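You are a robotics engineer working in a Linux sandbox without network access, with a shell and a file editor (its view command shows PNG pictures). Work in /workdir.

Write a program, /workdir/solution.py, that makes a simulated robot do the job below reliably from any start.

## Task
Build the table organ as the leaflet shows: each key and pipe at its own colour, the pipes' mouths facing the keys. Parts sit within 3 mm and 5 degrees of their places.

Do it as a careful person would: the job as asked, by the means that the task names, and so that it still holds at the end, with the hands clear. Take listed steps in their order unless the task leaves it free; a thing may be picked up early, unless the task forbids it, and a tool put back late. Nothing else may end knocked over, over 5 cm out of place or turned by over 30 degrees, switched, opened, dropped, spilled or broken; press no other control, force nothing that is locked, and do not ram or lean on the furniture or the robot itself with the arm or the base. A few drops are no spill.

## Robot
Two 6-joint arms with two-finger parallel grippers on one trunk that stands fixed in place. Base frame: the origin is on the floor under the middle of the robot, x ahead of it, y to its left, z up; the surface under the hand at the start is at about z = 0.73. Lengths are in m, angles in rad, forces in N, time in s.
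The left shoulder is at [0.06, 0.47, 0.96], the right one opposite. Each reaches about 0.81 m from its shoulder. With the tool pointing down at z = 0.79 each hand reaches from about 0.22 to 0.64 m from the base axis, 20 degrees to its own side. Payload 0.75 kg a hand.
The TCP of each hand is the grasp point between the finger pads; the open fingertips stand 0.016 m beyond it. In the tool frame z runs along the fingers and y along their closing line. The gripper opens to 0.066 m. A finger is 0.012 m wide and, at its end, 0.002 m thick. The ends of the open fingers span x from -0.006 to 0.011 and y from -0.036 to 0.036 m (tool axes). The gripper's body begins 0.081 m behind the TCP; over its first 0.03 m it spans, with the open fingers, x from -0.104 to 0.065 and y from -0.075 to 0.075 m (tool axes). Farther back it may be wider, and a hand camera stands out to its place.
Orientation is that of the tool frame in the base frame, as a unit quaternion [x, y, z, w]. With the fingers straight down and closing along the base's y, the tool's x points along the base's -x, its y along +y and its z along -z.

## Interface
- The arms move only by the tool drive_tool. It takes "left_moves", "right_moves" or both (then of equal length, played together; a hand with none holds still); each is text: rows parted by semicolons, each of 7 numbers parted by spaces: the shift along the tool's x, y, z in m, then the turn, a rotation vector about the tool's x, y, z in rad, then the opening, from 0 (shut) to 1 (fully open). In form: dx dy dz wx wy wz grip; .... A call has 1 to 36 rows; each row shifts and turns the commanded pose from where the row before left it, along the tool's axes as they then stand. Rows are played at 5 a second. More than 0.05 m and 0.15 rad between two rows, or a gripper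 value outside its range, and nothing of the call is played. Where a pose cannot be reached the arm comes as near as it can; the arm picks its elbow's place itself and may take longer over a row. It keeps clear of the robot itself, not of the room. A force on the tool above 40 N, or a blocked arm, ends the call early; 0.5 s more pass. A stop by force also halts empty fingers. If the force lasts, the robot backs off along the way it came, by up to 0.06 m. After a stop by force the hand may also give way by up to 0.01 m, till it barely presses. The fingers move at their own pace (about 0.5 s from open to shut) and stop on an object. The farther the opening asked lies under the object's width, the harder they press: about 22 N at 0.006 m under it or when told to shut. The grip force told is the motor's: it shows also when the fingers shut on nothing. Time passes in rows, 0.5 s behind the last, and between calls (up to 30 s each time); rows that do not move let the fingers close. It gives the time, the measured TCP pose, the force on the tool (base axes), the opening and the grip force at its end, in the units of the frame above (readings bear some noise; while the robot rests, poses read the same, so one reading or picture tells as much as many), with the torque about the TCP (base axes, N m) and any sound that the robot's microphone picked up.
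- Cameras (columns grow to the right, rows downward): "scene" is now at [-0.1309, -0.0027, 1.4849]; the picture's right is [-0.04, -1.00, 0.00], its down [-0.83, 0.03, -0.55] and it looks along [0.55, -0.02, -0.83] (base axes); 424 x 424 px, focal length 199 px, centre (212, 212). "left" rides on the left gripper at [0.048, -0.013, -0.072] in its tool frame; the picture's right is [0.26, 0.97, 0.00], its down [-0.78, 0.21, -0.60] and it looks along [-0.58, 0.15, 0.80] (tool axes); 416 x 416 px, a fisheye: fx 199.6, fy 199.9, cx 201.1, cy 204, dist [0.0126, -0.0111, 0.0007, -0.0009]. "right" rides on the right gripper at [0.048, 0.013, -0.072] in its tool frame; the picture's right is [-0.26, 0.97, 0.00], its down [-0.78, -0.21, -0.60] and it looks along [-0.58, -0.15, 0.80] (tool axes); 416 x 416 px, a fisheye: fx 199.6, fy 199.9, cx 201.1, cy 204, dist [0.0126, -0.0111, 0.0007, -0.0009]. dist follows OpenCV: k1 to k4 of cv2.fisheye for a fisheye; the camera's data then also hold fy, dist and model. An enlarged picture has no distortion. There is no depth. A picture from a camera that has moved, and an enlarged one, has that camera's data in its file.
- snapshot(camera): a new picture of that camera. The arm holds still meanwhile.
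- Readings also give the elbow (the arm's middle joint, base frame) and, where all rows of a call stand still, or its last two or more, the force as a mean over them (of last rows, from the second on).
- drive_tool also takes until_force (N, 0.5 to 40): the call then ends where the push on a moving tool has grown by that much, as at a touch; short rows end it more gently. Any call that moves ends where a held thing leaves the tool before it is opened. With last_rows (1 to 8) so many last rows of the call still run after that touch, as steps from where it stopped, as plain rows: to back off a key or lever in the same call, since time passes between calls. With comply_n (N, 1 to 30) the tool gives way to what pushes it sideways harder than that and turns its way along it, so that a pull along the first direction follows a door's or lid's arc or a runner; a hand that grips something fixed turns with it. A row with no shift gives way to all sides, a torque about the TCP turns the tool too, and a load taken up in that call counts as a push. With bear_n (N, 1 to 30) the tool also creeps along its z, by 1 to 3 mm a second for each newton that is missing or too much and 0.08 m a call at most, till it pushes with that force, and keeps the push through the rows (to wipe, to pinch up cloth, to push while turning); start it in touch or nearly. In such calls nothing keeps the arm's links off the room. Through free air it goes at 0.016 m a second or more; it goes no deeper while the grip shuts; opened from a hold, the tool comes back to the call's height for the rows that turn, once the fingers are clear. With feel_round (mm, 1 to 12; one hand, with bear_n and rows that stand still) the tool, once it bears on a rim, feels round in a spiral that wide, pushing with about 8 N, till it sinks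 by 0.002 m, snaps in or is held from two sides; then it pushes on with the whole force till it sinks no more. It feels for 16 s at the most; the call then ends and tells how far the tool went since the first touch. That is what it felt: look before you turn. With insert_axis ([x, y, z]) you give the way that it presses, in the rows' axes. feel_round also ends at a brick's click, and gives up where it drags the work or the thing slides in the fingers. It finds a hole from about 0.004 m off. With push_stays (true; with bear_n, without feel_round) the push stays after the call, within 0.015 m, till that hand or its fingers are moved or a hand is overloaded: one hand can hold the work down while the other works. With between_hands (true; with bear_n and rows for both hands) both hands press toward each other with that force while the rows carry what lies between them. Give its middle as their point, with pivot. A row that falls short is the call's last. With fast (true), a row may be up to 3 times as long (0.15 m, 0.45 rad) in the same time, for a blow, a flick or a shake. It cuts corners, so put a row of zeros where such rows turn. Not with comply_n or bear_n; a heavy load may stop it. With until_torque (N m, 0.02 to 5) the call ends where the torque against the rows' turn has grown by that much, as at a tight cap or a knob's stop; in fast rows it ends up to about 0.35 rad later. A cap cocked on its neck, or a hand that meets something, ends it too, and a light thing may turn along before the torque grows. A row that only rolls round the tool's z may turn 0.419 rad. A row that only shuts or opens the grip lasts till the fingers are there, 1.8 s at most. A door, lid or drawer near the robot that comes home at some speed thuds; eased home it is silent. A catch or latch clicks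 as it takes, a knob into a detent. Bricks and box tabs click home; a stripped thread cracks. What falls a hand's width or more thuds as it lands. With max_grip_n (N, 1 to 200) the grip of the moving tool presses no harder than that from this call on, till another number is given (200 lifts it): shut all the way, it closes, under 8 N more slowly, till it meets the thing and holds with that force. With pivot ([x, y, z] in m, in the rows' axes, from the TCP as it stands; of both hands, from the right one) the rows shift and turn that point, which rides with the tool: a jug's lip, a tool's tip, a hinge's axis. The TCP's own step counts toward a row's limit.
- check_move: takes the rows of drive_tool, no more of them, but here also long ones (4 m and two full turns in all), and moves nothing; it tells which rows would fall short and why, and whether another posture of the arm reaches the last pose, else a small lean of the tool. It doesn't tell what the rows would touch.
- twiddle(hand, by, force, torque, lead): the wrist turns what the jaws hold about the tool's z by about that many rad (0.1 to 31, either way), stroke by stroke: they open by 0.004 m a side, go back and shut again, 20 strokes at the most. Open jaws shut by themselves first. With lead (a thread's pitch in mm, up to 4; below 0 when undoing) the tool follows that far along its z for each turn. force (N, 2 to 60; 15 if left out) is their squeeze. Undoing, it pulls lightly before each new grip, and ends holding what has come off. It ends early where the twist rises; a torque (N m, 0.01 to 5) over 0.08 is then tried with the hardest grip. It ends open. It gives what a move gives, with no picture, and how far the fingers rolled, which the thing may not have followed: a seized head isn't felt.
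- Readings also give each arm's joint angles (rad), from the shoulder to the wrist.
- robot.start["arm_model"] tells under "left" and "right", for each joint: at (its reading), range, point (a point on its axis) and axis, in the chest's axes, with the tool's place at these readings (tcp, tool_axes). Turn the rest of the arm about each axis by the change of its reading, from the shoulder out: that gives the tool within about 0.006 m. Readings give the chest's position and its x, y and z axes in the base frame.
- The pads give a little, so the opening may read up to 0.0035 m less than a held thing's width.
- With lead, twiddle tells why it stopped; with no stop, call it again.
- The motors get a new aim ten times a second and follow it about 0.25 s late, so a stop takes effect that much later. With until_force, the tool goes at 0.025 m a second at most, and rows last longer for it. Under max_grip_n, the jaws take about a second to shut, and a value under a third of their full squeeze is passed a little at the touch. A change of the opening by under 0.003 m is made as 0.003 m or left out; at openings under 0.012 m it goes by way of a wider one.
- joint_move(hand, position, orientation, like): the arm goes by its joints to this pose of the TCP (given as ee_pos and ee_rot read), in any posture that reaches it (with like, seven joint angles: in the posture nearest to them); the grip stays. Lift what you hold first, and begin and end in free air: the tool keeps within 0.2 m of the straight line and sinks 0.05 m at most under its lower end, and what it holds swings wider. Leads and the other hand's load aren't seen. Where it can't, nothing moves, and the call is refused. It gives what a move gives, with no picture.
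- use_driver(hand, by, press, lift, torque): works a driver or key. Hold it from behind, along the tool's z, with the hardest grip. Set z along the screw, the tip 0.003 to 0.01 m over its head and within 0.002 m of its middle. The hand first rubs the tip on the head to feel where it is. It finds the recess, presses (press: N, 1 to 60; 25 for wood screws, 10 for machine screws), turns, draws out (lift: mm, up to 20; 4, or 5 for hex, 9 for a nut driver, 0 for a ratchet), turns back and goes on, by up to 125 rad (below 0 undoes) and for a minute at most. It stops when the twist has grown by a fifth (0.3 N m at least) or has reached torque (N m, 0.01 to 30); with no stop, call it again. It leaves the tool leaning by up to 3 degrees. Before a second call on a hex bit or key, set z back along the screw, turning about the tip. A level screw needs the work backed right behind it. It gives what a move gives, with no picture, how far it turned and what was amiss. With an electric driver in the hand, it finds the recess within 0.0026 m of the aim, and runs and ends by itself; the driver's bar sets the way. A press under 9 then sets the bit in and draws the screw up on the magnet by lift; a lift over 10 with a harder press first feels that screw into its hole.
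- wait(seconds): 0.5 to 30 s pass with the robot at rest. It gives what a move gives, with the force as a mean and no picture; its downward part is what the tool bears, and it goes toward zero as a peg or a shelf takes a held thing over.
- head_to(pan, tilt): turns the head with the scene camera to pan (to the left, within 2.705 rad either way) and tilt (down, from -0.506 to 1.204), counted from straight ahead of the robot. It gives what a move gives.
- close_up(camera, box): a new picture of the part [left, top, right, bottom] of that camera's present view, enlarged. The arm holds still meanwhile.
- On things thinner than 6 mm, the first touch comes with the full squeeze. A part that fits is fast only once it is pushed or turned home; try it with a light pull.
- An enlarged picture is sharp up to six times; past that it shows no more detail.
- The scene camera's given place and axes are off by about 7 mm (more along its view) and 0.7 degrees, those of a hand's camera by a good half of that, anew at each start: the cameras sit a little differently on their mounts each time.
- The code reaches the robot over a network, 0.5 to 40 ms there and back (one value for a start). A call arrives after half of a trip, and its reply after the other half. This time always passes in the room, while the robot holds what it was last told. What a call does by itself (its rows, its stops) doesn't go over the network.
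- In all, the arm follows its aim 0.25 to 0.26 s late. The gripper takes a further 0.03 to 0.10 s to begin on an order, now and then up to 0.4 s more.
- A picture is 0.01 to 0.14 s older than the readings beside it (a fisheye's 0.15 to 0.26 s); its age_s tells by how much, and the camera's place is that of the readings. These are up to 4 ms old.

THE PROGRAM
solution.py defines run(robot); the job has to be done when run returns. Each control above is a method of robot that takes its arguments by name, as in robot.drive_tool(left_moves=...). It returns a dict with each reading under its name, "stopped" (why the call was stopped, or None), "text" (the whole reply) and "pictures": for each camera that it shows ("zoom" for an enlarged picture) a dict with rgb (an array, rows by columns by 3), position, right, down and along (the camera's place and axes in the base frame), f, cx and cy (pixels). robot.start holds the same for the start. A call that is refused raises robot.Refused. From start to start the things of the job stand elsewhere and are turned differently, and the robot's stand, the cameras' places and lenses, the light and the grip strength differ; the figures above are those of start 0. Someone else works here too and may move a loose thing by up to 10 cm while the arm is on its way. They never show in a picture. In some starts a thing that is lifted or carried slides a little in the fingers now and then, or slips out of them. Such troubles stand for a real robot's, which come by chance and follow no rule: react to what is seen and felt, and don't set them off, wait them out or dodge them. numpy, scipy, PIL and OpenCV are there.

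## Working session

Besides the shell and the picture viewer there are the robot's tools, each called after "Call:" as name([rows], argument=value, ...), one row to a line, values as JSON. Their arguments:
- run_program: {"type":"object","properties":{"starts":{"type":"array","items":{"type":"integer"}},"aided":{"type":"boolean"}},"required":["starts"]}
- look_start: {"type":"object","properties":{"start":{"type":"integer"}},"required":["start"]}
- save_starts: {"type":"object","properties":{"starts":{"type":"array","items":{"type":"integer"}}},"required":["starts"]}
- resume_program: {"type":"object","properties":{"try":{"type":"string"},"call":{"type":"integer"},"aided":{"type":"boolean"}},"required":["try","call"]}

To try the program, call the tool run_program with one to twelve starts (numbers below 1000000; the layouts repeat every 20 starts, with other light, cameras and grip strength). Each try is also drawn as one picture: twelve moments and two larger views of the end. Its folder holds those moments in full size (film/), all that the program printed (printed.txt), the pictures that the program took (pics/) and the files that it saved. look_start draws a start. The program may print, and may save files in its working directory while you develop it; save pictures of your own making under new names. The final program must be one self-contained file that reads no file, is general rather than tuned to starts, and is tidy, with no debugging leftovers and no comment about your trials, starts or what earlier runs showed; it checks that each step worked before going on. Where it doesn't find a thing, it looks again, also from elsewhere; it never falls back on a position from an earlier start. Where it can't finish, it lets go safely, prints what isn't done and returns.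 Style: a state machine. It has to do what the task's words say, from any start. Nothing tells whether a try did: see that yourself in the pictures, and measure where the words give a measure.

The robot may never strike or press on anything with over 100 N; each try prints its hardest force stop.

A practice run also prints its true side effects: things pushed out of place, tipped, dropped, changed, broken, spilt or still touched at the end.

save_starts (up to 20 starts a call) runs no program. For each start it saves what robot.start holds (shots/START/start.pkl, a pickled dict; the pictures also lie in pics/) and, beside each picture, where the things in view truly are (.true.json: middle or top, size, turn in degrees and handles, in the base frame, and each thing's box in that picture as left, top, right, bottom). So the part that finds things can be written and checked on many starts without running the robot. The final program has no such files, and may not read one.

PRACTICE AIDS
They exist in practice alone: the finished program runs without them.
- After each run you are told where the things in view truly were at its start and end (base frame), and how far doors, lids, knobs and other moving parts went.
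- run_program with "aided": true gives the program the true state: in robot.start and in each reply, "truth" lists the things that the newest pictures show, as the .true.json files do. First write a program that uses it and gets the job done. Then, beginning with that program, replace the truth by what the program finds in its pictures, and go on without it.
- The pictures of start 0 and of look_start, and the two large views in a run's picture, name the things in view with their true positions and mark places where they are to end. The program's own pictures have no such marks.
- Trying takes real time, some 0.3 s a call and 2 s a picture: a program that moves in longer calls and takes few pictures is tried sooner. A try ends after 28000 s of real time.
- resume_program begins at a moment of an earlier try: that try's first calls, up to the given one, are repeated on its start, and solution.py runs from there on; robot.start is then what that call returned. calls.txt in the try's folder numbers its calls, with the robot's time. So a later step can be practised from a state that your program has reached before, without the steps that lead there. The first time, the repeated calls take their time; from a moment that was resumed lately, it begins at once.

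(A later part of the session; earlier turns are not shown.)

Call:
run_program(starts=[401,402,403,404,406,408,410,413,415,416,417,419])

```text
start 401: the program ran to its end; ended at 1240 s after 1277 calls; force stops 0; side effects: none; picture: runs/054_start401/film.png
truly, at the start (base frame, m): organ wind chest middle [0.45, -0.051, 0.769], turned -89.0 degrees; black key rail middle [0.225, 0.056, 0.748], turned -91.0 degrees; pipe rack board middle [0.282, 0.026, 0.75], turned -92.0 degrees; red organ key middle [0.457, -0.342, 0.738], turned -75.0 degrees; orange organ key middle [0.286, -0.421, 0.738], turned -82.0 degrees; yellow organ key middle [0.483, -0.553, 0.738], turned 108.0 degrees; green organ key middle [0.249, -0.194, 0.738], turned -91.0 degrees; teal organ key middle [0.303, -0.5, 0.738], turned 90.0 degrees; blue organ key middle [0.435, -0.399, 0.738], turned -101.0 degrees; purple organ key middle [0.33, -0.268, 0.738], turned -84.0 degrees; pink organ key middle [0.451, -0.284, 0.738], turned -105.0 degrees; red lipped organ pipe middle [0.517, 0.313, 0.841], turned -54.0 degrees; orange lipped organ pipe middle [0.463, 0.415, 0.833], turned -76.0 degrees; yellow lipped organ pipe middle [0.545, 0.262, 0.825], turned -57.0 degrees; green lipped organ pipe middle [0.49, 0.364, 0.821], turned -42.0 degrees; teal lipped organ pipe middle [0.426, 0.33, 0.815], turned -68.0 degrees
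truly, at the end (base frame, m): organ wind chest middle [0.45, -0.051, 0.769], turned -89.0 degrees; black key rail middle [0.442, -0.051, 0.805], turned -89.0 degrees; pipe rack board middle [0.507, -0.05, 0.806], turned -89.0 degrees; red organ key middle [0.408, 0.073, 0.804], turned -88.0 degrees; orange organ key middle [0.409, 0.038, 0.804], turned -89.0 degrees; yellow organ key middle [0.409, 0.002, 0.804], turned -89.0 degrees; green organ key middle [0.41, -0.033, 0.804], turned -89.0 degrees; teal organ key middle [0.41, -0.07, 0.804], turned -89.0 degrees; blue organ key middle [0.411, -0.105, 0.804], turned -90.0 degrees; purple organ key middle [0.411, -0.142, 0.804], turned -90.0 degrees; pink organ key middle [0.413, -0.177, 0.804], turned -89.0 degrees; red lipped organ pipe middle [0.503, 0.076, 0.891], turned -89.0 degrees; orange lipped organ pipe middle [0.504, 0.04, 0.883], turned -89.0 degrees; yellow lipped organ pipe middle [0.504, 0.004, 0.875], turned -89.0 degrees; green lipped organ pipe middle [0.505, -0.032, 0.872], turned -89.0 degrees; teal lipped organ pipe middle [0.506, -0.068, 0.865], turned -89.0 degrees
Setback: the red key doesn't go in.
The organ is built.

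start 402: the program ran to its end; ended at 1494 s after 1567 calls; force stops 0; side effects: none; picture: runs/054_start402/film.png
truly, at the start (base frame, m): organ wind chest middle [0.482, 0.022, 0.769], turned -92.0 degrees; black key rail middle [0.259, 0.022, 0.748], turned -91.0 degrees; pipe rack board middle [0.342, 0.027, 0.75], turned -85.0 degrees; red organ key middle [0.532, -0.27, 0.738], turned -80.0 degrees; orange organ key middle [0.461, -0.406, 0.738], turned -96.0 degrees; yellow organ key middle [0.515, -0.485, 0.738], turned -178.0 degrees; green organ key middle [0.362, -0.231, 0.738], turned -106.0 degrees; teal organ key middle [0.278, -0.462, 0.738], turned 36.0 degrees; blue organ key middle [0.506, -0.341, 0.738], turned -114.0 degrees; purple organ key middle [0.378, -0.33, 0.738], turned -81.0 degrees; pink organ key middle [0.477, -0.203, 0.738], turned -100.0 degrees; red lipped organ pipe middle [0.549, 0.339, 0.841], turned -65.0 degrees; orange lipped organ pipe middle [0.515, 0.451, 0.833], turned -87.0 degrees; yellow lipped organ pipe middle [0.567, 0.284, 0.825], turned -68.0 degrees; green lipped organ pipe middle [0.532, 0.395, 0.821], turned -53.0 degrees; teal lipped organ pipe middle [0.463, 0.374, 0.815], turned -79.0 degrees
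truly, at the end (base frame, m): organ wind chest middle [0.482, 0.022, 0.769], turned -92.0 degrees; black key rail middle [0.475, 0.022, 0.805], turned -92.0 degrees; pipe rack board middle [0.539, 0.02, 0.806], turned -92.0 degrees; red organ key middle [0.448, 0.15, 0.804], turned -92.0 degrees; orange organ key middle [0.446, 0.112, 0.804], turned -92.0 degrees; yellow organ key middle [0.444, 0.078, 0.804], turned -92.0 degrees; green organ key middle [0.444, 0.042, 0.804], turned -92.0 degrees; teal organ key middle [0.442, 0.006, 0.804], turned -92.0 degrees; blue organ key middle [0.441, -0.031, 0.804], turned -92.0 degrees; purple organ key middle [0.44, -0.066, 0.804], turned -92.0 degrees; pink organ key middle [0.438, -0.103, 0.804], turned -92.0 degrees; red lipped organ pipe middle [0.542, 0.146, 0.891], turned -92.0 degrees; orange lipped organ pipe middle [0.541, 0.109, 0.883], turned -92.0 degrees; yellow lipped organ pipe middle [0.539, 0.074, 0.875], turned -92.0 degrees; green lipped organ pipe middle [0.538, 0.038, 0.872], turned -93.0 degrees; teal lipped organ pipe middle [0.536, 0.002, 0.865], turned -92.0 degrees
Setback: the red key can't be taken to its place as it is held.
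Setback: the orange key can't be taken to its place as it is held.
Setback: the yellow key isn't where it was.
Setback: the green key doesn't go in.
Setback: the red pipe doesn't sit right.
The organ is built.

start 403: the program ran to its end; ended at 1293 s after 1364 calls; force stops 0; side effects: none; picture: runs/054_start403/film.png
truly, at the start (base frame, m): organ wind chest middle [0.487, 0.013, 0.769], turned -91.0 degrees; black key rail middle [0.278, -0.01, 0.748], turned -89.0 degrees; pipe rack board middle [0.358, 0.013, 0.75], turned -90.0 degrees; red organ key middle [0.454, -0.296, 0.738], turned -92.0 degrees; orange organ key middle [0.347, -0.377, 0.738], turned -63.0 degrees; yellow organ key middle [0.491, -0.453, 0.738], turned 158.0 degrees; green organ key middle [0.325, -0.222, 0.738], turned 110.0 degrees; teal organ key middle [0.286, -0.492, 0.738], turned 144.0 degrees; blue organ key middle [0.562, -0.329, 0.738], turned -117.0 degrees; purple organ key middle [0.301, -0.294, 0.738], turned -73.0 degrees; pink organ key middle [0.562, -0.229, 0.738], turned 3.0 degrees; red lipped organ pipe middle [0.471, 0.332, 0.841], turned -74.0 degrees; orange lipped organ pipe middle [0.455, 0.448, 0.833], turned -96.0 degrees; yellow lipped organ pipe middle [0.479, 0.275, 0.825], turned -77.0 degrees; green lipped organ pipe middle [0.463, 0.389, 0.821], turned -62.0 degrees; teal lipped organ pipe middle [0.391, 0.38, 0.815], turned -88.0 degrees
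truly, at the end (base frame, m): organ wind chest middle [0.488, 0.013, 0.769], turned -91.0 degrees; black key rail middle [0.48, 0.013, 0.805], turned -91.0 degrees; pipe rack board middle [0.543, 0.012, 0.806], turned -91.0 degrees; red organ key middle [0.448, 0.14, 0.804], turned -91.0 degrees; orange organ key middle [0.449, 0.104, 0.804], turned -91.0 degrees; yellow organ key middle [0.448, 0.067, 0.804], turned -91.0 degrees; green organ key middle [0.449, 0.031, 0.804], turned -90.0 degrees; teal organ key middle [0.447, -0.005, 0.804], turned -90.0 degrees; blue organ key middle [0.446, -0.041, 0.804], turned -90.0 degrees; purple organ key middle [0.446, -0.077, 0.804], turned -91.0 degrees; pink organ key middle [0.446, -0.112, 0.804], turned -91.0 degrees; red lipped organ pipe middle [0.543, 0.139, 0.891], turned -91.0 degrees; orange lipped organ pipe middle [0.543, 0.102, 0.883], turned -91.0 degrees; yellow lipped organ pipe middle [0.543, 0.066, 0.875], turned -90.0 degrees; green lipped organ pipe middle [0.543, 0.03, 0.872], turned -90.0 degrees; teal lipped organ pipe middle [0.542, -0.006, 0.865], turned -91.0 degrees
Setback: the red pipe doesn't sit right.
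The organ is built.

start 404: the program ran to its end; ended at 1346 s after 1410 calls; force stops 0; side effects: none; picture: runs/054_start404/film.png
truly, at the start (base frame, m): organ wind chest middle [0.491, -0.014, 0.769], turned -87.0 degrees; black key rail middle [0.263, -0.049, 0.748], turned -88.0 degrees; pipe rack board middle [0.326, 0.024, 0.75], turned -92.0 degrees; red organ key middle [0.601, -0.303, 0.738], turned -62.0 degrees; orange organ key middle [0.354, -0.395, 0.738], turned -96.0 degrees; yellow organ key middle [0.562, -0.482, 0.738], turned -30.0 degrees; green organ key middle [0.363, -0.254, 0.738], turned -96.0 degrees; teal organ key middle [0.441, -0.523, 0.738], turned 109.0 degrees; blue organ key middle [0.517, -0.33, 0.738], turned -12.0 degrees; purple organ key middle [0.361, -0.312, 0.738], turned -82.0 degrees; pink organ key middle [0.483, -0.229, 0.738], turned 76.0 degrees; red lipped organ pipe middle [0.586, 0.307, 0.841], turned -89.0 degrees; orange lipped organ pipe middle [0.6, 0.423, 0.833], turned -111.0 degrees; yellow lipped organ pipe middle [0.58, 0.25, 0.825], turned -92.0 degrees; green lipped organ pipe middle [0.593, 0.365, 0.821], turned -77.0 degrees; teal lipped organ pipe middle [0.522, 0.374, 0.815], turned -103.0 degrees
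truly, at the end (base frame, m): organ wind chest middle [0.492, -0.013, 0.769], turned -87.0 degrees; black key rail middle [0.483, -0.013, 0.805], turned -87.0 degrees; pipe rack board middle [0.548, -0.011, 0.806], turned -87.0 degrees; red organ key middle [0.445, 0.111, 0.804], turned -87.0 degrees; orange organ key middle [0.448, 0.074, 0.804], turned -87.0 degrees; yellow organ key middle [0.45, 0.039, 0.804], turned -88.0 degrees; green organ key middle [0.45, 0.002, 0.804], turned -87.0 degrees; teal organ key middle [0.452, -0.033, 0.804], turned -87.0 degrees; blue organ key middle [0.455, -0.069, 0.804], turned -87.0 degrees; purple organ key middle [0.456, -0.105, 0.804], turned -88.0 degrees; pink organ key middle [0.458, -0.141, 0.804], turned -87.0 degrees; red lipped organ pipe middle [0.54, 0.115, 0.891], turned -88.0 degrees; orange lipped organ pipe middle [0.542, 0.079, 0.883], turned -87.0 degrees; yellow lipped organ pipe middle [0.544, 0.043, 0.875], turned -87.0 degrees; green lipped organ pipe middle [0.545, 0.007, 0.872], turned -88.0 degrees; teal lipped organ pipe middle [0.547, -0.029, 0.865], turned -88.0 degrees
Setback: the red key can't be taken to its place as it is held.
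The organ is built.

start 406: the program ran to its end; ended at 1517 s after 1595 calls; force stops 1, the hardest at 53 N; side effects: none; picture: runs/054_start406/film.png
truly, at the start (base frame, m): organ wind chest middle [0.479, 0.02, 0.769], turned -92.0 degrees; black key rail middle [0.266, -0.017, 0.748], turned -95.0 degrees; pipe rack board middle [0.346, 0.0, 0.75], turned -91.0 degrees; red organ key middle [0.498, -0.257, 0.738], turned -73.0 degrees; orange organ key middle [0.432, -0.409, 0.738], turned -89.0 degrees; yellow organ key middle [0.534, -0.482, 0.738], turned -127.0 degrees; green organ key middle [0.339, -0.236, 0.738], turned 112.0 degrees; teal organ key middle [0.411, -0.498, 0.738], turned -52.0 degrees; blue organ key middle [0.469, -0.342, 0.738], turned -113.0 degrees; purple organ key middle [0.335, -0.309, 0.738], turned -106.0 degrees; pink organ key middle [0.58, -0.268, 0.738], turned 171.0 degrees; red lipped organ pipe middle [0.382, 0.302, 0.841], turned -108.0 degrees; orange lipped organ pipe middle [0.434, 0.407, 0.833], turned -130.0 degrees; yellow lipped organ pipe middle [0.357, 0.25, 0.825], turned -111.0 degrees; green lipped organ pipe middle [0.408, 0.354, 0.821], turned -96.0 degrees; teal lipped organ pipe middle [0.343, 0.386, 0.815], turned -122.0 degrees
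truly, at the end (base frame, m): organ wind chest middle [0.475, 0.018, 0.769], turned -91.0 degrees; black key rail middle [0.467, 0.018, 0.804], turned -91.0 degrees; pipe rack board middle [0.531, 0.016, 0.806], turned 89.0 degrees; red organ key middle [0.438, 0.144, 0.804], turned -92.0 degrees; orange organ key middle [0.437, 0.109, 0.804], turned -92.0 degrees; yellow organ key middle [0.436, 0.072, 0.804], turned -91.0 degrees; green organ key middle [0.436, 0.037, 0.804], turned -91.0 degrees; teal organ key middle [0.436, 0.002, 0.804], turned -91.0 degrees; blue organ key middle [0.435, -0.034, 0.804], turned -91.0 degrees; purple organ key middle [0.433, -0.071, 0.804], turned -92.0 degrees; pink organ key middle [0.432, -0.107, 0.804], turned -92.0 degrees; red lipped organ pipe middle [0.533, 0.143, 0.891], turned -92.0 degrees; orange lipped organ pipe middle [0.532, 0.107, 0.883], turned -92.0 degrees; yellow lipped organ pipe middle [0.531, 0.07, 0.875], turned -91.0 degrees; green lipped organ pipe middle [0.53, 0.034, 0.872], turned -91.0 degrees; teal lipped organ pipe middle [0.529, -0.002, 0.865], turned -91.0 degrees
Setback: the red key can't be taken to its place as it is held.
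Setback: the yellow key doesn't go in.
Setback: the yellow key doesn't go in.
Setback: the right arm was stopped: stopped (right hand): the force on the tool passed its limit at 53 N (the readings are from after the stop); the c
Setback: the red pipe doesn't sit right.
Setback: the red pipe doesn't sit right.
The organ is built.

start 408: the program ran to its end; ended at 1210 s after 1256 calls; force stops 0; side effects: none; picture: runs/054_start408/film.png
truly, at the start (base frame, m): organ wind chest middle [0.44, -0.062, 0.769], turned -93.0 degrees; black key rail middle [0.222, 0.103, 0.748], turned -87.0 degrees; pipe rack board middle [0.287, -0.056, 0.75], turned -87.0 degrees; red organ key middle [0.494, -0.342, 0.738], turned -107.0 degrees; orange organ key middle [0.299, -0.406, 0.738], turned 112.0 degrees; yellow organ key middle [0.5, -0.5, 0.738], turned 36.0 degrees; green organ key middle [0.254, -0.293, 0.738], turned -75.0 degrees; teal organ key middle [0.296, -0.477, 0.738], turned -61.0 degrees; blue organ key middle [0.457, -0.403, 0.738], turned -79.0 degrees; purple organ key middle [0.36, -0.341, 0.738], turned -73.0 degrees; pink organ key middle [0.517, -0.281, 0.738], turned 75.0 degrees; red lipped organ pipe middle [0.439, 0.271, 0.841], turned -80.0 degrees; orange lipped organ pipe middle [0.436, 0.388, 0.833], turned -102.0 degrees; yellow lipped organ pipe middle [0.441, 0.213, 0.825], turned -83.0 degrees; green lipped organ pipe middle [0.437, 0.329, 0.821], turned -68.0 degrees; teal lipped organ pipe middle [0.365, 0.327, 0.815], turned -94.0 degrees
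truly, at the end (base frame, m): organ wind chest middle [0.441, -0.062, 0.769], turned -93.0 degrees; black key rail middle [0.433, -0.061, 0.805], turned -93.0 degrees; pipe rack board middle [0.497, -0.065, 0.806], turned 87.0 degrees; red organ key middle [0.406, 0.065, 0.804], turned -93.0 degrees; orange organ key middle [0.406, 0.03, 0.804], turned -93.0 degrees; yellow organ key middle [0.403, -0.006, 0.804], turned -93.0 degrees; green organ key middle [0.401, -0.042, 0.804], turned -93.0 degrees; teal organ key middle [0.399, -0.078, 0.804], turned -93.0 degrees; blue organ key middle [0.399, -0.113, 0.804], turned -93.0 degrees; purple organ key middle [0.396, -0.149, 0.804], turned -93.0 degrees; pink organ key middle [0.394, -0.186, 0.804], turned -93.0 degrees; red lipped organ pipe middle [0.502, 0.062, 0.891], turned -93.0 degrees; orange lipped organ pipe middle [0.5, 0.025, 0.883], turned -93.0 degrees; yellow lipped organ pipe middle [0.497, -0.011, 0.875], turned -92.0 degrees; green lipped organ pipe middle [0.496, -0.047, 0.872], turned -93.0 degrees; teal lipped organ pipe middle [0.494, -0.082, 0.865], turned -93.0 degrees
Setback: the left arm was stopped: stopped (left hand): the held thing left the tool; the commanded pose is now the measured one.
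The organ is built.

start 410: the program ran to its end; ended at 1160 s after 1198 calls; force stops 0; side effects: none; picture: runs/054_start410/film.png
truly, at the start (base frame, m): organ wind chest middle [0.543, -0.15, 0.769], turned -93.0 degrees; black key rail middle [0.317, -0.207, 0.748], turned -90.0 degrees; pipe rack board middle [0.397, -0.115, 0.75], turned -87.0 degrees; red organ key middle [0.666, -0.389, 0.738], turned -109.0 degrees; orange organ key middle [0.324, -0.467, 0.738], turned 18.0 degrees; yellow organ key middle [0.558, -0.582, 0.738], turned -85.0 degrees; green organ key middle [0.402, -0.377, 0.738], turned -95.0 degrees; teal organ key middle [0.458, -0.509, 0.738], turned 50.0 degrees; blue organ key middle [0.633, -0.505, 0.738], turned -45.0 degrees; purple organ key middle [0.416, -0.434, 0.738], turned -77.0 degrees; pink organ key middle [0.554, -0.425, 0.738], turned -90.0 degrees; red lipped organ pipe middle [0.566, 0.153, 0.841], turned -111.0 degrees; orange lipped organ pipe middle [0.623, 0.254, 0.833], turned -133.0 degrees; yellow lipped organ pipe middle [0.537, 0.102, 0.825], turned -114.0 degrees; green lipped organ pipe middle [0.594, 0.203, 0.821], turned -99.0 degrees; teal lipped organ pipe middle [0.532, 0.239, 0.815], turned -125.0 degrees
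truly, at the end (base frame, m): organ wind chest middle [0.544, -0.15, 0.769], turned -93.0 degrees; black key rail middle [0.536, -0.149, 0.805], turned 87.0 degrees; pipe rack board middle [0.6, -0.153, 0.806], turned -93.0 degrees; red organ key middle [0.51, -0.023, 0.804], turned -93.0 degrees; orange organ key middle [0.509, -0.058, 0.804], turned -92.0 degrees; yellow organ key middle [0.506, -0.094, 0.804], turned -93.0 degrees; green organ key middle [0.505, -0.129, 0.804], turned -93.0 degrees; teal organ key middle [0.503, -0.167, 0.804], turned -92.0 degrees; blue organ key middle [0.501, -0.203, 0.804], turned -92.0 degrees; purple organ key middle [0.5, -0.238, 0.804], turned -93.0 degrees; pink organ key middle [0.498, -0.274, 0.804], turned -93.0 degrees; red lipped organ pipe middle [0.604, -0.027, 0.891], turned -93.0 degrees; orange lipped organ pipe middle [0.602, -0.063, 0.883], turned -93.0 degrees; yellow lipped organ pipe middle [0.6, -0.099, 0.875], turned -93.0 degrees; green lipped organ pipe middle [0.599, -0.135, 0.872], turned -93.0 degrees; teal lipped organ pipe middle [0.598, -0.171, 0.865], turned -93.0 degrees
The organ is built.

start 413: the program ran to its end; ended at 1256 s after 1291 calls; force stops 0; side effects: none; picture: runs/054_start413/film.png
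truly, at the start (base frame, m): organ wind chest middle [0.461, -0.056, 0.769], turned -90.0 degrees; black key rail middle [0.275, -0.03, 0.748], turned -93.0 degrees; pipe rack board middle [0.335, -0.059, 0.75], turned -90.0 degrees; red organ key middle [0.502, -0.338, 0.738], turned -74.0 degrees; orange organ key middle [0.35, -0.406, 0.738], turned -79.0 degrees; yellow organ key middle [0.547, -0.533, 0.738], turned 140.0 degrees; green organ key middle [0.382, -0.277, 0.738], turned -91.0 degrees; teal organ key middle [0.438, -0.516, 0.738], turned -99.0 degrees; blue organ key middle [0.483, -0.387, 0.738], turned -93.0 degrees; purple organ key middle [0.325, -0.347, 0.738], turned -82.0 degrees; pink organ key middle [0.545, -0.281, 0.738], turned -78.0 degrees; red lipped organ pipe middle [0.585, 0.275, 0.841], turned -56.0 degrees; orange lipped organ pipe middle [0.533, 0.379, 0.833], turned -78.0 degrees; yellow lipped organ pipe middle [0.61, 0.223, 0.825], turned -59.0 degrees; green lipped organ pipe middle [0.559, 0.327, 0.821], turned -44.0 degrees; teal lipped organ pipe middle [0.494, 0.295, 0.815], turned -70.0 degrees
truly, at the end (base frame, m): organ wind chest middle [0.461, -0.056, 0.769], turned -90.0 degrees; black key rail middle [0.453, -0.055, 0.805], turned 90.0 degrees; pipe rack board middle [0.517, -0.055, 0.806], turned 90.0 degrees; red organ key middle [0.42, 0.07, 0.804], turned -90.0 degrees; orange organ key middle [0.421, 0.035, 0.804], turned -90.0 degrees; yellow organ key middle [0.421, -0.001, 0.804], turned -90.0 degrees; green organ key middle [0.42, -0.039, 0.804], turned -90.0 degrees; teal organ key middle [0.42, -0.074, 0.804], turned -90.0 degrees; blue organ key middle [0.421, -0.11, 0.804], turned -90.0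 degrees; purple organ key middle [0.421, -0.145, 0.804], turned -90.0 degrees; pink organ key middle [0.421, -0.181, 0.804], turned -90.0 degrees; red lipped organ pipe middle [0.516, 0.07, 0.891], turned -90.0 degrees; orange lipped organ pipe middle [0.515, 0.034, 0.883], turned -90.0 degrees; yellow lipped organ pipe middle [0.515, -0.002, 0.875], turned -90.0 degrees; green lipped organ pipe middle [0.516, -0.038, 0.872], turned -90.0 degrees; teal lipped organ pipe middle [0.516, -0.074, 0.865], turned -90.0 degrees
Setback: the orange key doesn't go in.
Setback: the orange key doesn't go in.
The organ is built.

start 415: the program ran to its end; ended at 1301 s after 1407 calls; force stops 0; side effects: none; picture: runs/054_start415/film.png
truly, at the start (base frame, m): organ wind chest middle [0.469, 0.015, 0.769], turned -90.0 degrees; black key rail middle [0.273, 0.045, 0.748], turned -89.0 degrees; pipe rack board middle [0.346, -0.025, 0.75], turned -91.0 degrees; red organ key middle [0.504, -0.297, 0.738], turned -93.0 degrees; orange organ key middle [0.342, -0.362, 0.738], turned -64.0 degrees; yellow organ key middle [0.573, -0.452, 0.738], turned -130.0 degrees; green organ key middle [0.309, -0.233, 0.738], turned -75.0 degrees; teal organ key middle [0.436, -0.507, 0.738], turned -51.0 degrees; blue organ key middle [0.596, -0.283, 0.738], turned -177.0 degrees; purple organ key middle [0.378, -0.297, 0.738], turned -83.0 degrees; pink organ key middle [0.502, -0.222, 0.738], turned -113.0 degrees; red lipped organ pipe middle [0.597, 0.343, 0.841], turned -68.0 degrees; orange lipped organ pipe middle [0.569, 0.456, 0.833], turned -90.0 degrees; yellow lipped organ pipe middle [0.612, 0.287, 0.825], turned -71.0 degrees; green lipped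 organ pipe middle [0.584, 0.399, 0.821], turned -56.0 degrees; teal lipped organ pipe middle [0.513, 0.382, 0.815], turned -82.0 degrees
truly, at the end (base frame, m): organ wind chest middle [0.47, 0.014, 0.769], turned -90.0 degrees; black key rail middle [0.462, 0.013, 0.805], turned -90.0 degrees; pipe rack board middle [0.526, 0.014, 0.806], turned 89.0 degrees; red organ key middle [0.432, 0.141, 0.804], turned -90.0 degrees; orange organ key middle [0.43, 0.105, 0.804], turned -91.0 degrees; yellow organ key middle [0.431, 0.069, 0.804], turned -91.0 degrees; green organ key middle [0.43, 0.032, 0.804], turned -90.0 degrees; teal organ key middle [0.43, -0.003, 0.804], turned -90.0 degrees; blue organ key middle [0.43, -0.039, 0.804], turned -91.0 degrees; purple organ key middle [0.429, -0.076, 0.804], turned -91.0 degrees; pink organ key middle [0.428, -0.112, 0.804], turned -91.0 degrees; red lipped organ pipe middle [0.526, 0.14, 0.891], turned -90.0 degrees; orange lipped organ pipe middle [0.525, 0.104, 0.883], turned -90.0 degrees; yellow lipped organ pipe middle [0.525, 0.067, 0.875], turned -90.0 degrees; green lipped organ pipe middle [0.525, 0.032, 0.872], turned -90.0 degrees; teal lipped organ pipe middle [0.524, -0.005, 0.865], turned -91.0 degrees
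Setback: the red key can't be taken to its place as it is held.
The organ is built.

start 416: the program ran to its end; ended at 1253 s after 1345 calls; force stops 0; side effects: none; picture: runs/054_start416/film.png
truly, at the start (base frame, m): organ wind chest middle [0.482, 0.014, 0.769], turned -83.0 degrees; black key rail middle [0.255, -0.033, 0.748], turned -89.0 degrees; pipe rack board middle [0.322, -0.031, 0.75], turned -91.0 degrees; red organ key middle [0.487, -0.298, 0.738], turned -86.0 degrees; orange organ key middle [0.397, -0.391, 0.738], turned -172.0 degrees; yellow organ key middle [0.561, -0.487, 0.738], turned 5.0 degrees; green organ key middle [0.311, -0.24, 0.738], turned -86.0 degrees; teal organ key middle [0.302, -0.416, 0.738], turned -165.0 degrees; blue organ key middle [0.507, -0.359, 0.738], turned -105.0 degrees; purple organ key middle [0.334, -0.293, 0.738], turned -84.0 degrees; pink organ key middle [0.467, -0.217, 0.738], turned -94.0 degrees; red lipped organ pipe middle [0.488, 0.344, 0.841], turned -73.0 degrees; orange lipped organ pipe middle [0.47, 0.46, 0.833], turned -95.0 degrees; yellow lipped organ pipe middle [0.496, 0.287, 0.825], turned -76.0 degrees; green lipped organ pipe middle [0.479, 0.402, 0.821], turned -61.0 degrees; teal lipped organ pipe middle [0.408, 0.391, 0.815], turned -87.0 degrees
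truly, at the end (base frame, m): organ wind chest middle [0.482, 0.014, 0.769], turned -83.0 degrees; black key rail middle [0.474, 0.013, 0.804], turned -83.0 degrees; pipe rack board middle [0.538, 0.021, 0.806], turned -83.0 degrees; red organ key middle [0.427, 0.135, 0.804], turned -82.0 degrees; orange organ key middle [0.43, 0.098, 0.804], turned -83.0 degrees; yellow organ key middle [0.436, 0.063, 0.804], turned -83.0 degrees; green organ key middle [0.44, 0.028, 0.804], turned -83.0 degrees; teal organ key middle [0.445, -0.009, 0.804], turned -83.0 degrees; blue organ key middle [0.45, -0.045, 0.804], turned -83.0 degrees; purple organ key middle [0.453, -0.081, 0.804], turned -83.0 degrees; pink organ key middle [0.459, -0.117, 0.804], turned -83.0 degrees; red lipped organ pipe middle [0.52, 0.146, 0.891], turned -83.0 degrees; orange lipped organ pipe middle [0.525, 0.11, 0.883], turned -82.0 degrees; yellow lipped organ pipe middle [0.529, 0.075, 0.875], turned -82.0 degrees; green lipped organ pipe middle [0.534, 0.039, 0.872], turned -83.0 degrees; teal lipped organ pipe middle [0.538, 0.003, 0.865], turned -83.0 degrees
Setback: the red key can't be taken to its place as it is held.
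Setback: the pink key doesn't go in.
Setback: the green pipe doesn't sit right.
The organ is built.

start 417: the program ran to its end; ended at 1276 s after 1316 calls; force stops 0; side effects: none; picture: runs/054_start417/film.png
truly, at the start (base frame, m): organ wind chest middle [0.441, -0.097, 0.769], turned -88.0 degrees; black key rail middle [0.24, -0.09, 0.748], turned -89.0 degrees; pipe rack board middle [0.299, -0.12, 0.75], turned -89.0 degrees; red organ key middle [0.477, -0.391, 0.738], turned -80.0 degrees; orange organ key middle [0.345, -0.51, 0.738], turned -96.0 degrees; yellow organ key middle [0.476, -0.53, 0.738], turned -108.0 degrees; green organ key middle [0.288, -0.335, 0.738], turned -96.0 degrees; teal organ key middle [0.23, -0.453, 0.738], turned -17.0 degrees; blue organ key middle [0.465, -0.46, 0.738], turned -65.0 degrees; purple organ key middle [0.354, -0.413, 0.738], turned -112.0 degrees; pink organ key middle [0.466, -0.325, 0.738], turned -106.0 degrees; red lipped organ pipe middle [0.36, 0.249, 0.841], turned -64.0 degrees; orange lipped organ pipe middle [0.325, 0.36, 0.833], turned -86.0 degrees; yellow lipped organ pipe middle [0.377, 0.193, 0.825], turned -67.0 degrees; green lipped organ pipe middle [0.342, 0.304, 0.821], turned -52.0 degrees; teal lipped organ pipe middle [0.273, 0.282, 0.815], turned -78.0 degrees
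truly, at the end (base frame, m): organ wind chest middle [0.441, -0.097, 0.769], turned -88.0 degrees; black key rail middle [0.433, -0.097, 0.805], turned 92.0 degrees; pipe rack board middle [0.497, -0.094, 0.806], turned -88.0 degrees; red organ key middle [0.395, 0.028, 0.804], turned -88.0 degrees; orange organ key middle [0.396, -0.009, 0.804], turned -88.0 degrees; yellow organ key middle [0.399, -0.045, 0.804], turned -87.0 degrees; green organ key middle [0.399, -0.08, 0.804], turned -87.0 degrees; teal organ key middle [0.401, -0.116, 0.804], turned -87.0 degrees; blue organ key middle [0.404, -0.153, 0.804], turned -88.0 degrees; purple organ key middle [0.405, -0.188, 0.804], turned -88.0 degrees; pink organ key middle [0.406, -0.224, 0.804], turned -87.0 degrees; red lipped organ pipe middle [0.49, 0.032, 0.891], turned -87.0 degrees; orange lipped organ pipe middle [0.492, -0.005, 0.883], turned -87.0 degrees; yellow lipped organ pipe middle [0.493, -0.04, 0.875], turned -87.0 degrees; green lipped organ pipe middle [0.495, -0.076, 0.872], turned -87.0 degrees; teal lipped organ pipe middle [0.496, -0.113, 0.865], turned -88.0 degrees
Setback: the red key isn't where it was.
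Setback: the right arm was stopped: stopped in row 8 (right hand): the held thing left the tool; the commanded pose is now the measured one.
The organ is built.

start 419: the program ran to its end; ended at 1334 s after 1379 calls; force stops 0; side effects: none; picture: runs/054_start419/film.png
truly, at the start (base frame, m): organ wind chest middle [0.484, 0.017, 0.769], turned -88.0 degrees; black key rail middle [0.249, -0.061, 0.748], turned -90.0 degrees; pipe rack board middle [0.298, 0.025, 0.75], turned -91.0 degrees; red organ key middle [0.601, -0.286, 0.738], turned -5.0 degrees; orange organ key middle [0.313, -0.347, 0.738], turned -110.0 degrees; yellow organ key middle [0.545, -0.481, 0.738], turned 125.0 degrees; green organ key middle [0.365, -0.217, 0.738], turned 100.0 degrees; teal organ key middle [0.325, -0.402, 0.738], turned 89.0 degrees; blue organ key middle [0.547, -0.391, 0.738], turned -124.0 degrees; purple organ key middle [0.428, -0.335, 0.738], turned -105.0 degrees; pink organ key middle [0.475, -0.246, 0.738], turned 93.0 degrees; red lipped organ pipe middle [0.512, 0.322, 0.841], turned -74.0 degrees; orange lipped organ pipe middle [0.497, 0.438, 0.833], turned -96.0 degrees; yellow lipped organ pipe middle [0.52, 0.265, 0.825], turned -77.0 degrees; green lipped organ pipe middle [0.505, 0.379, 0.821], turned -62.0 degrees; teal lipped organ pipe middle [0.433, 0.371, 0.815], turned -88.0 degrees
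truly, at the end (base frame, m): organ wind chest middle [0.485, 0.016, 0.769], turned -88.0 degrees; black key rail middle [0.477, 0.015, 0.805], turned -88.0 degrees; pipe rack board middle [0.541, 0.017, 0.806], turned -88.0 degrees; red organ key middle [0.441, 0.14, 0.804], turned -88.0 degrees; orange organ key middle [0.442, 0.105, 0.804], turned -88.0 degrees; yellow organ key middle [0.443, 0.069, 0.804], turned -88.0 degrees; green organ key middle [0.443, 0.031, 0.804], turned -88.0 degrees; teal organ key middle [0.446, -0.004, 0.804], turned -88.0 degrees; blue organ key middle [0.447, -0.04, 0.804], turned -88.0 degrees; purple organ key middle [0.449, -0.075, 0.804], turned -88.0 degrees; pink organ key middle [0.449, -0.111, 0.804], turned -88.0 degrees; red lipped organ pipe middle [0.535, 0.144, 0.891], turned -88.0 degrees; orange lipped organ pipe middle [0.536, 0.108, 0.883], turned -88.0 degrees; yellow lipped organ pipe middle [0.538, 0.072, 0.875], turned -88.0 degrees; green lipped organ pipe middle [0.539, 0.035, 0.872], turned -88.0 degrees; teal lipped organ pipe middle [0.54, -0.001, 0.865], turned -88.0 degrees
Setback: the red key can't be taken to its place as it is held.
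Setback: the yellow key isn't where it was.
The organ is built.
```

```bash
cd /workdir && cat build.sh && ./build.sh && wc solution.py && grep -n "DBG\|pickle\|open(\|imwrite\|truth" solution.py; python -m pyflakes solution.py 2>&1 | head; grep -n "print(" solution.py
```

```text
#!/bin/bash
# build.sh [extra files]
cd /workdir; python - "$@" <<'P'
import glob,sys
s='\n\n'.join(open(f).read().rstrip('\n')+'\n' for f in sorted(glob.glob('parts/*.py')))
for f in sys.argv[1:]: s+=open(f).read()
open('solution.py','w').write(s); compile(s,'solution.py','exec')
P
  2709  17204 134504 solution.py
2519:    def open(self, thing):
2581:        upheld = all(part.seat is not None or self.open(part) for part in parts if part.name == "pipe rack")
2582:        todo = [part for part in parts if part.seat is None and self.open(part) and (upheld or part.kind != "pipe")]
2688:        free = [part for part in seated if self.open(part) and not any(other.locks(part) for other in seated)]
python3.13: No module named pyflakes
2513:        print(f"Setback: {trouble}.")
2703:                print(f"Setback: {trouble}.")
2705:        print("Not in place: " + ", ".join(undone) + "." if undone else "The organ is built.")
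```

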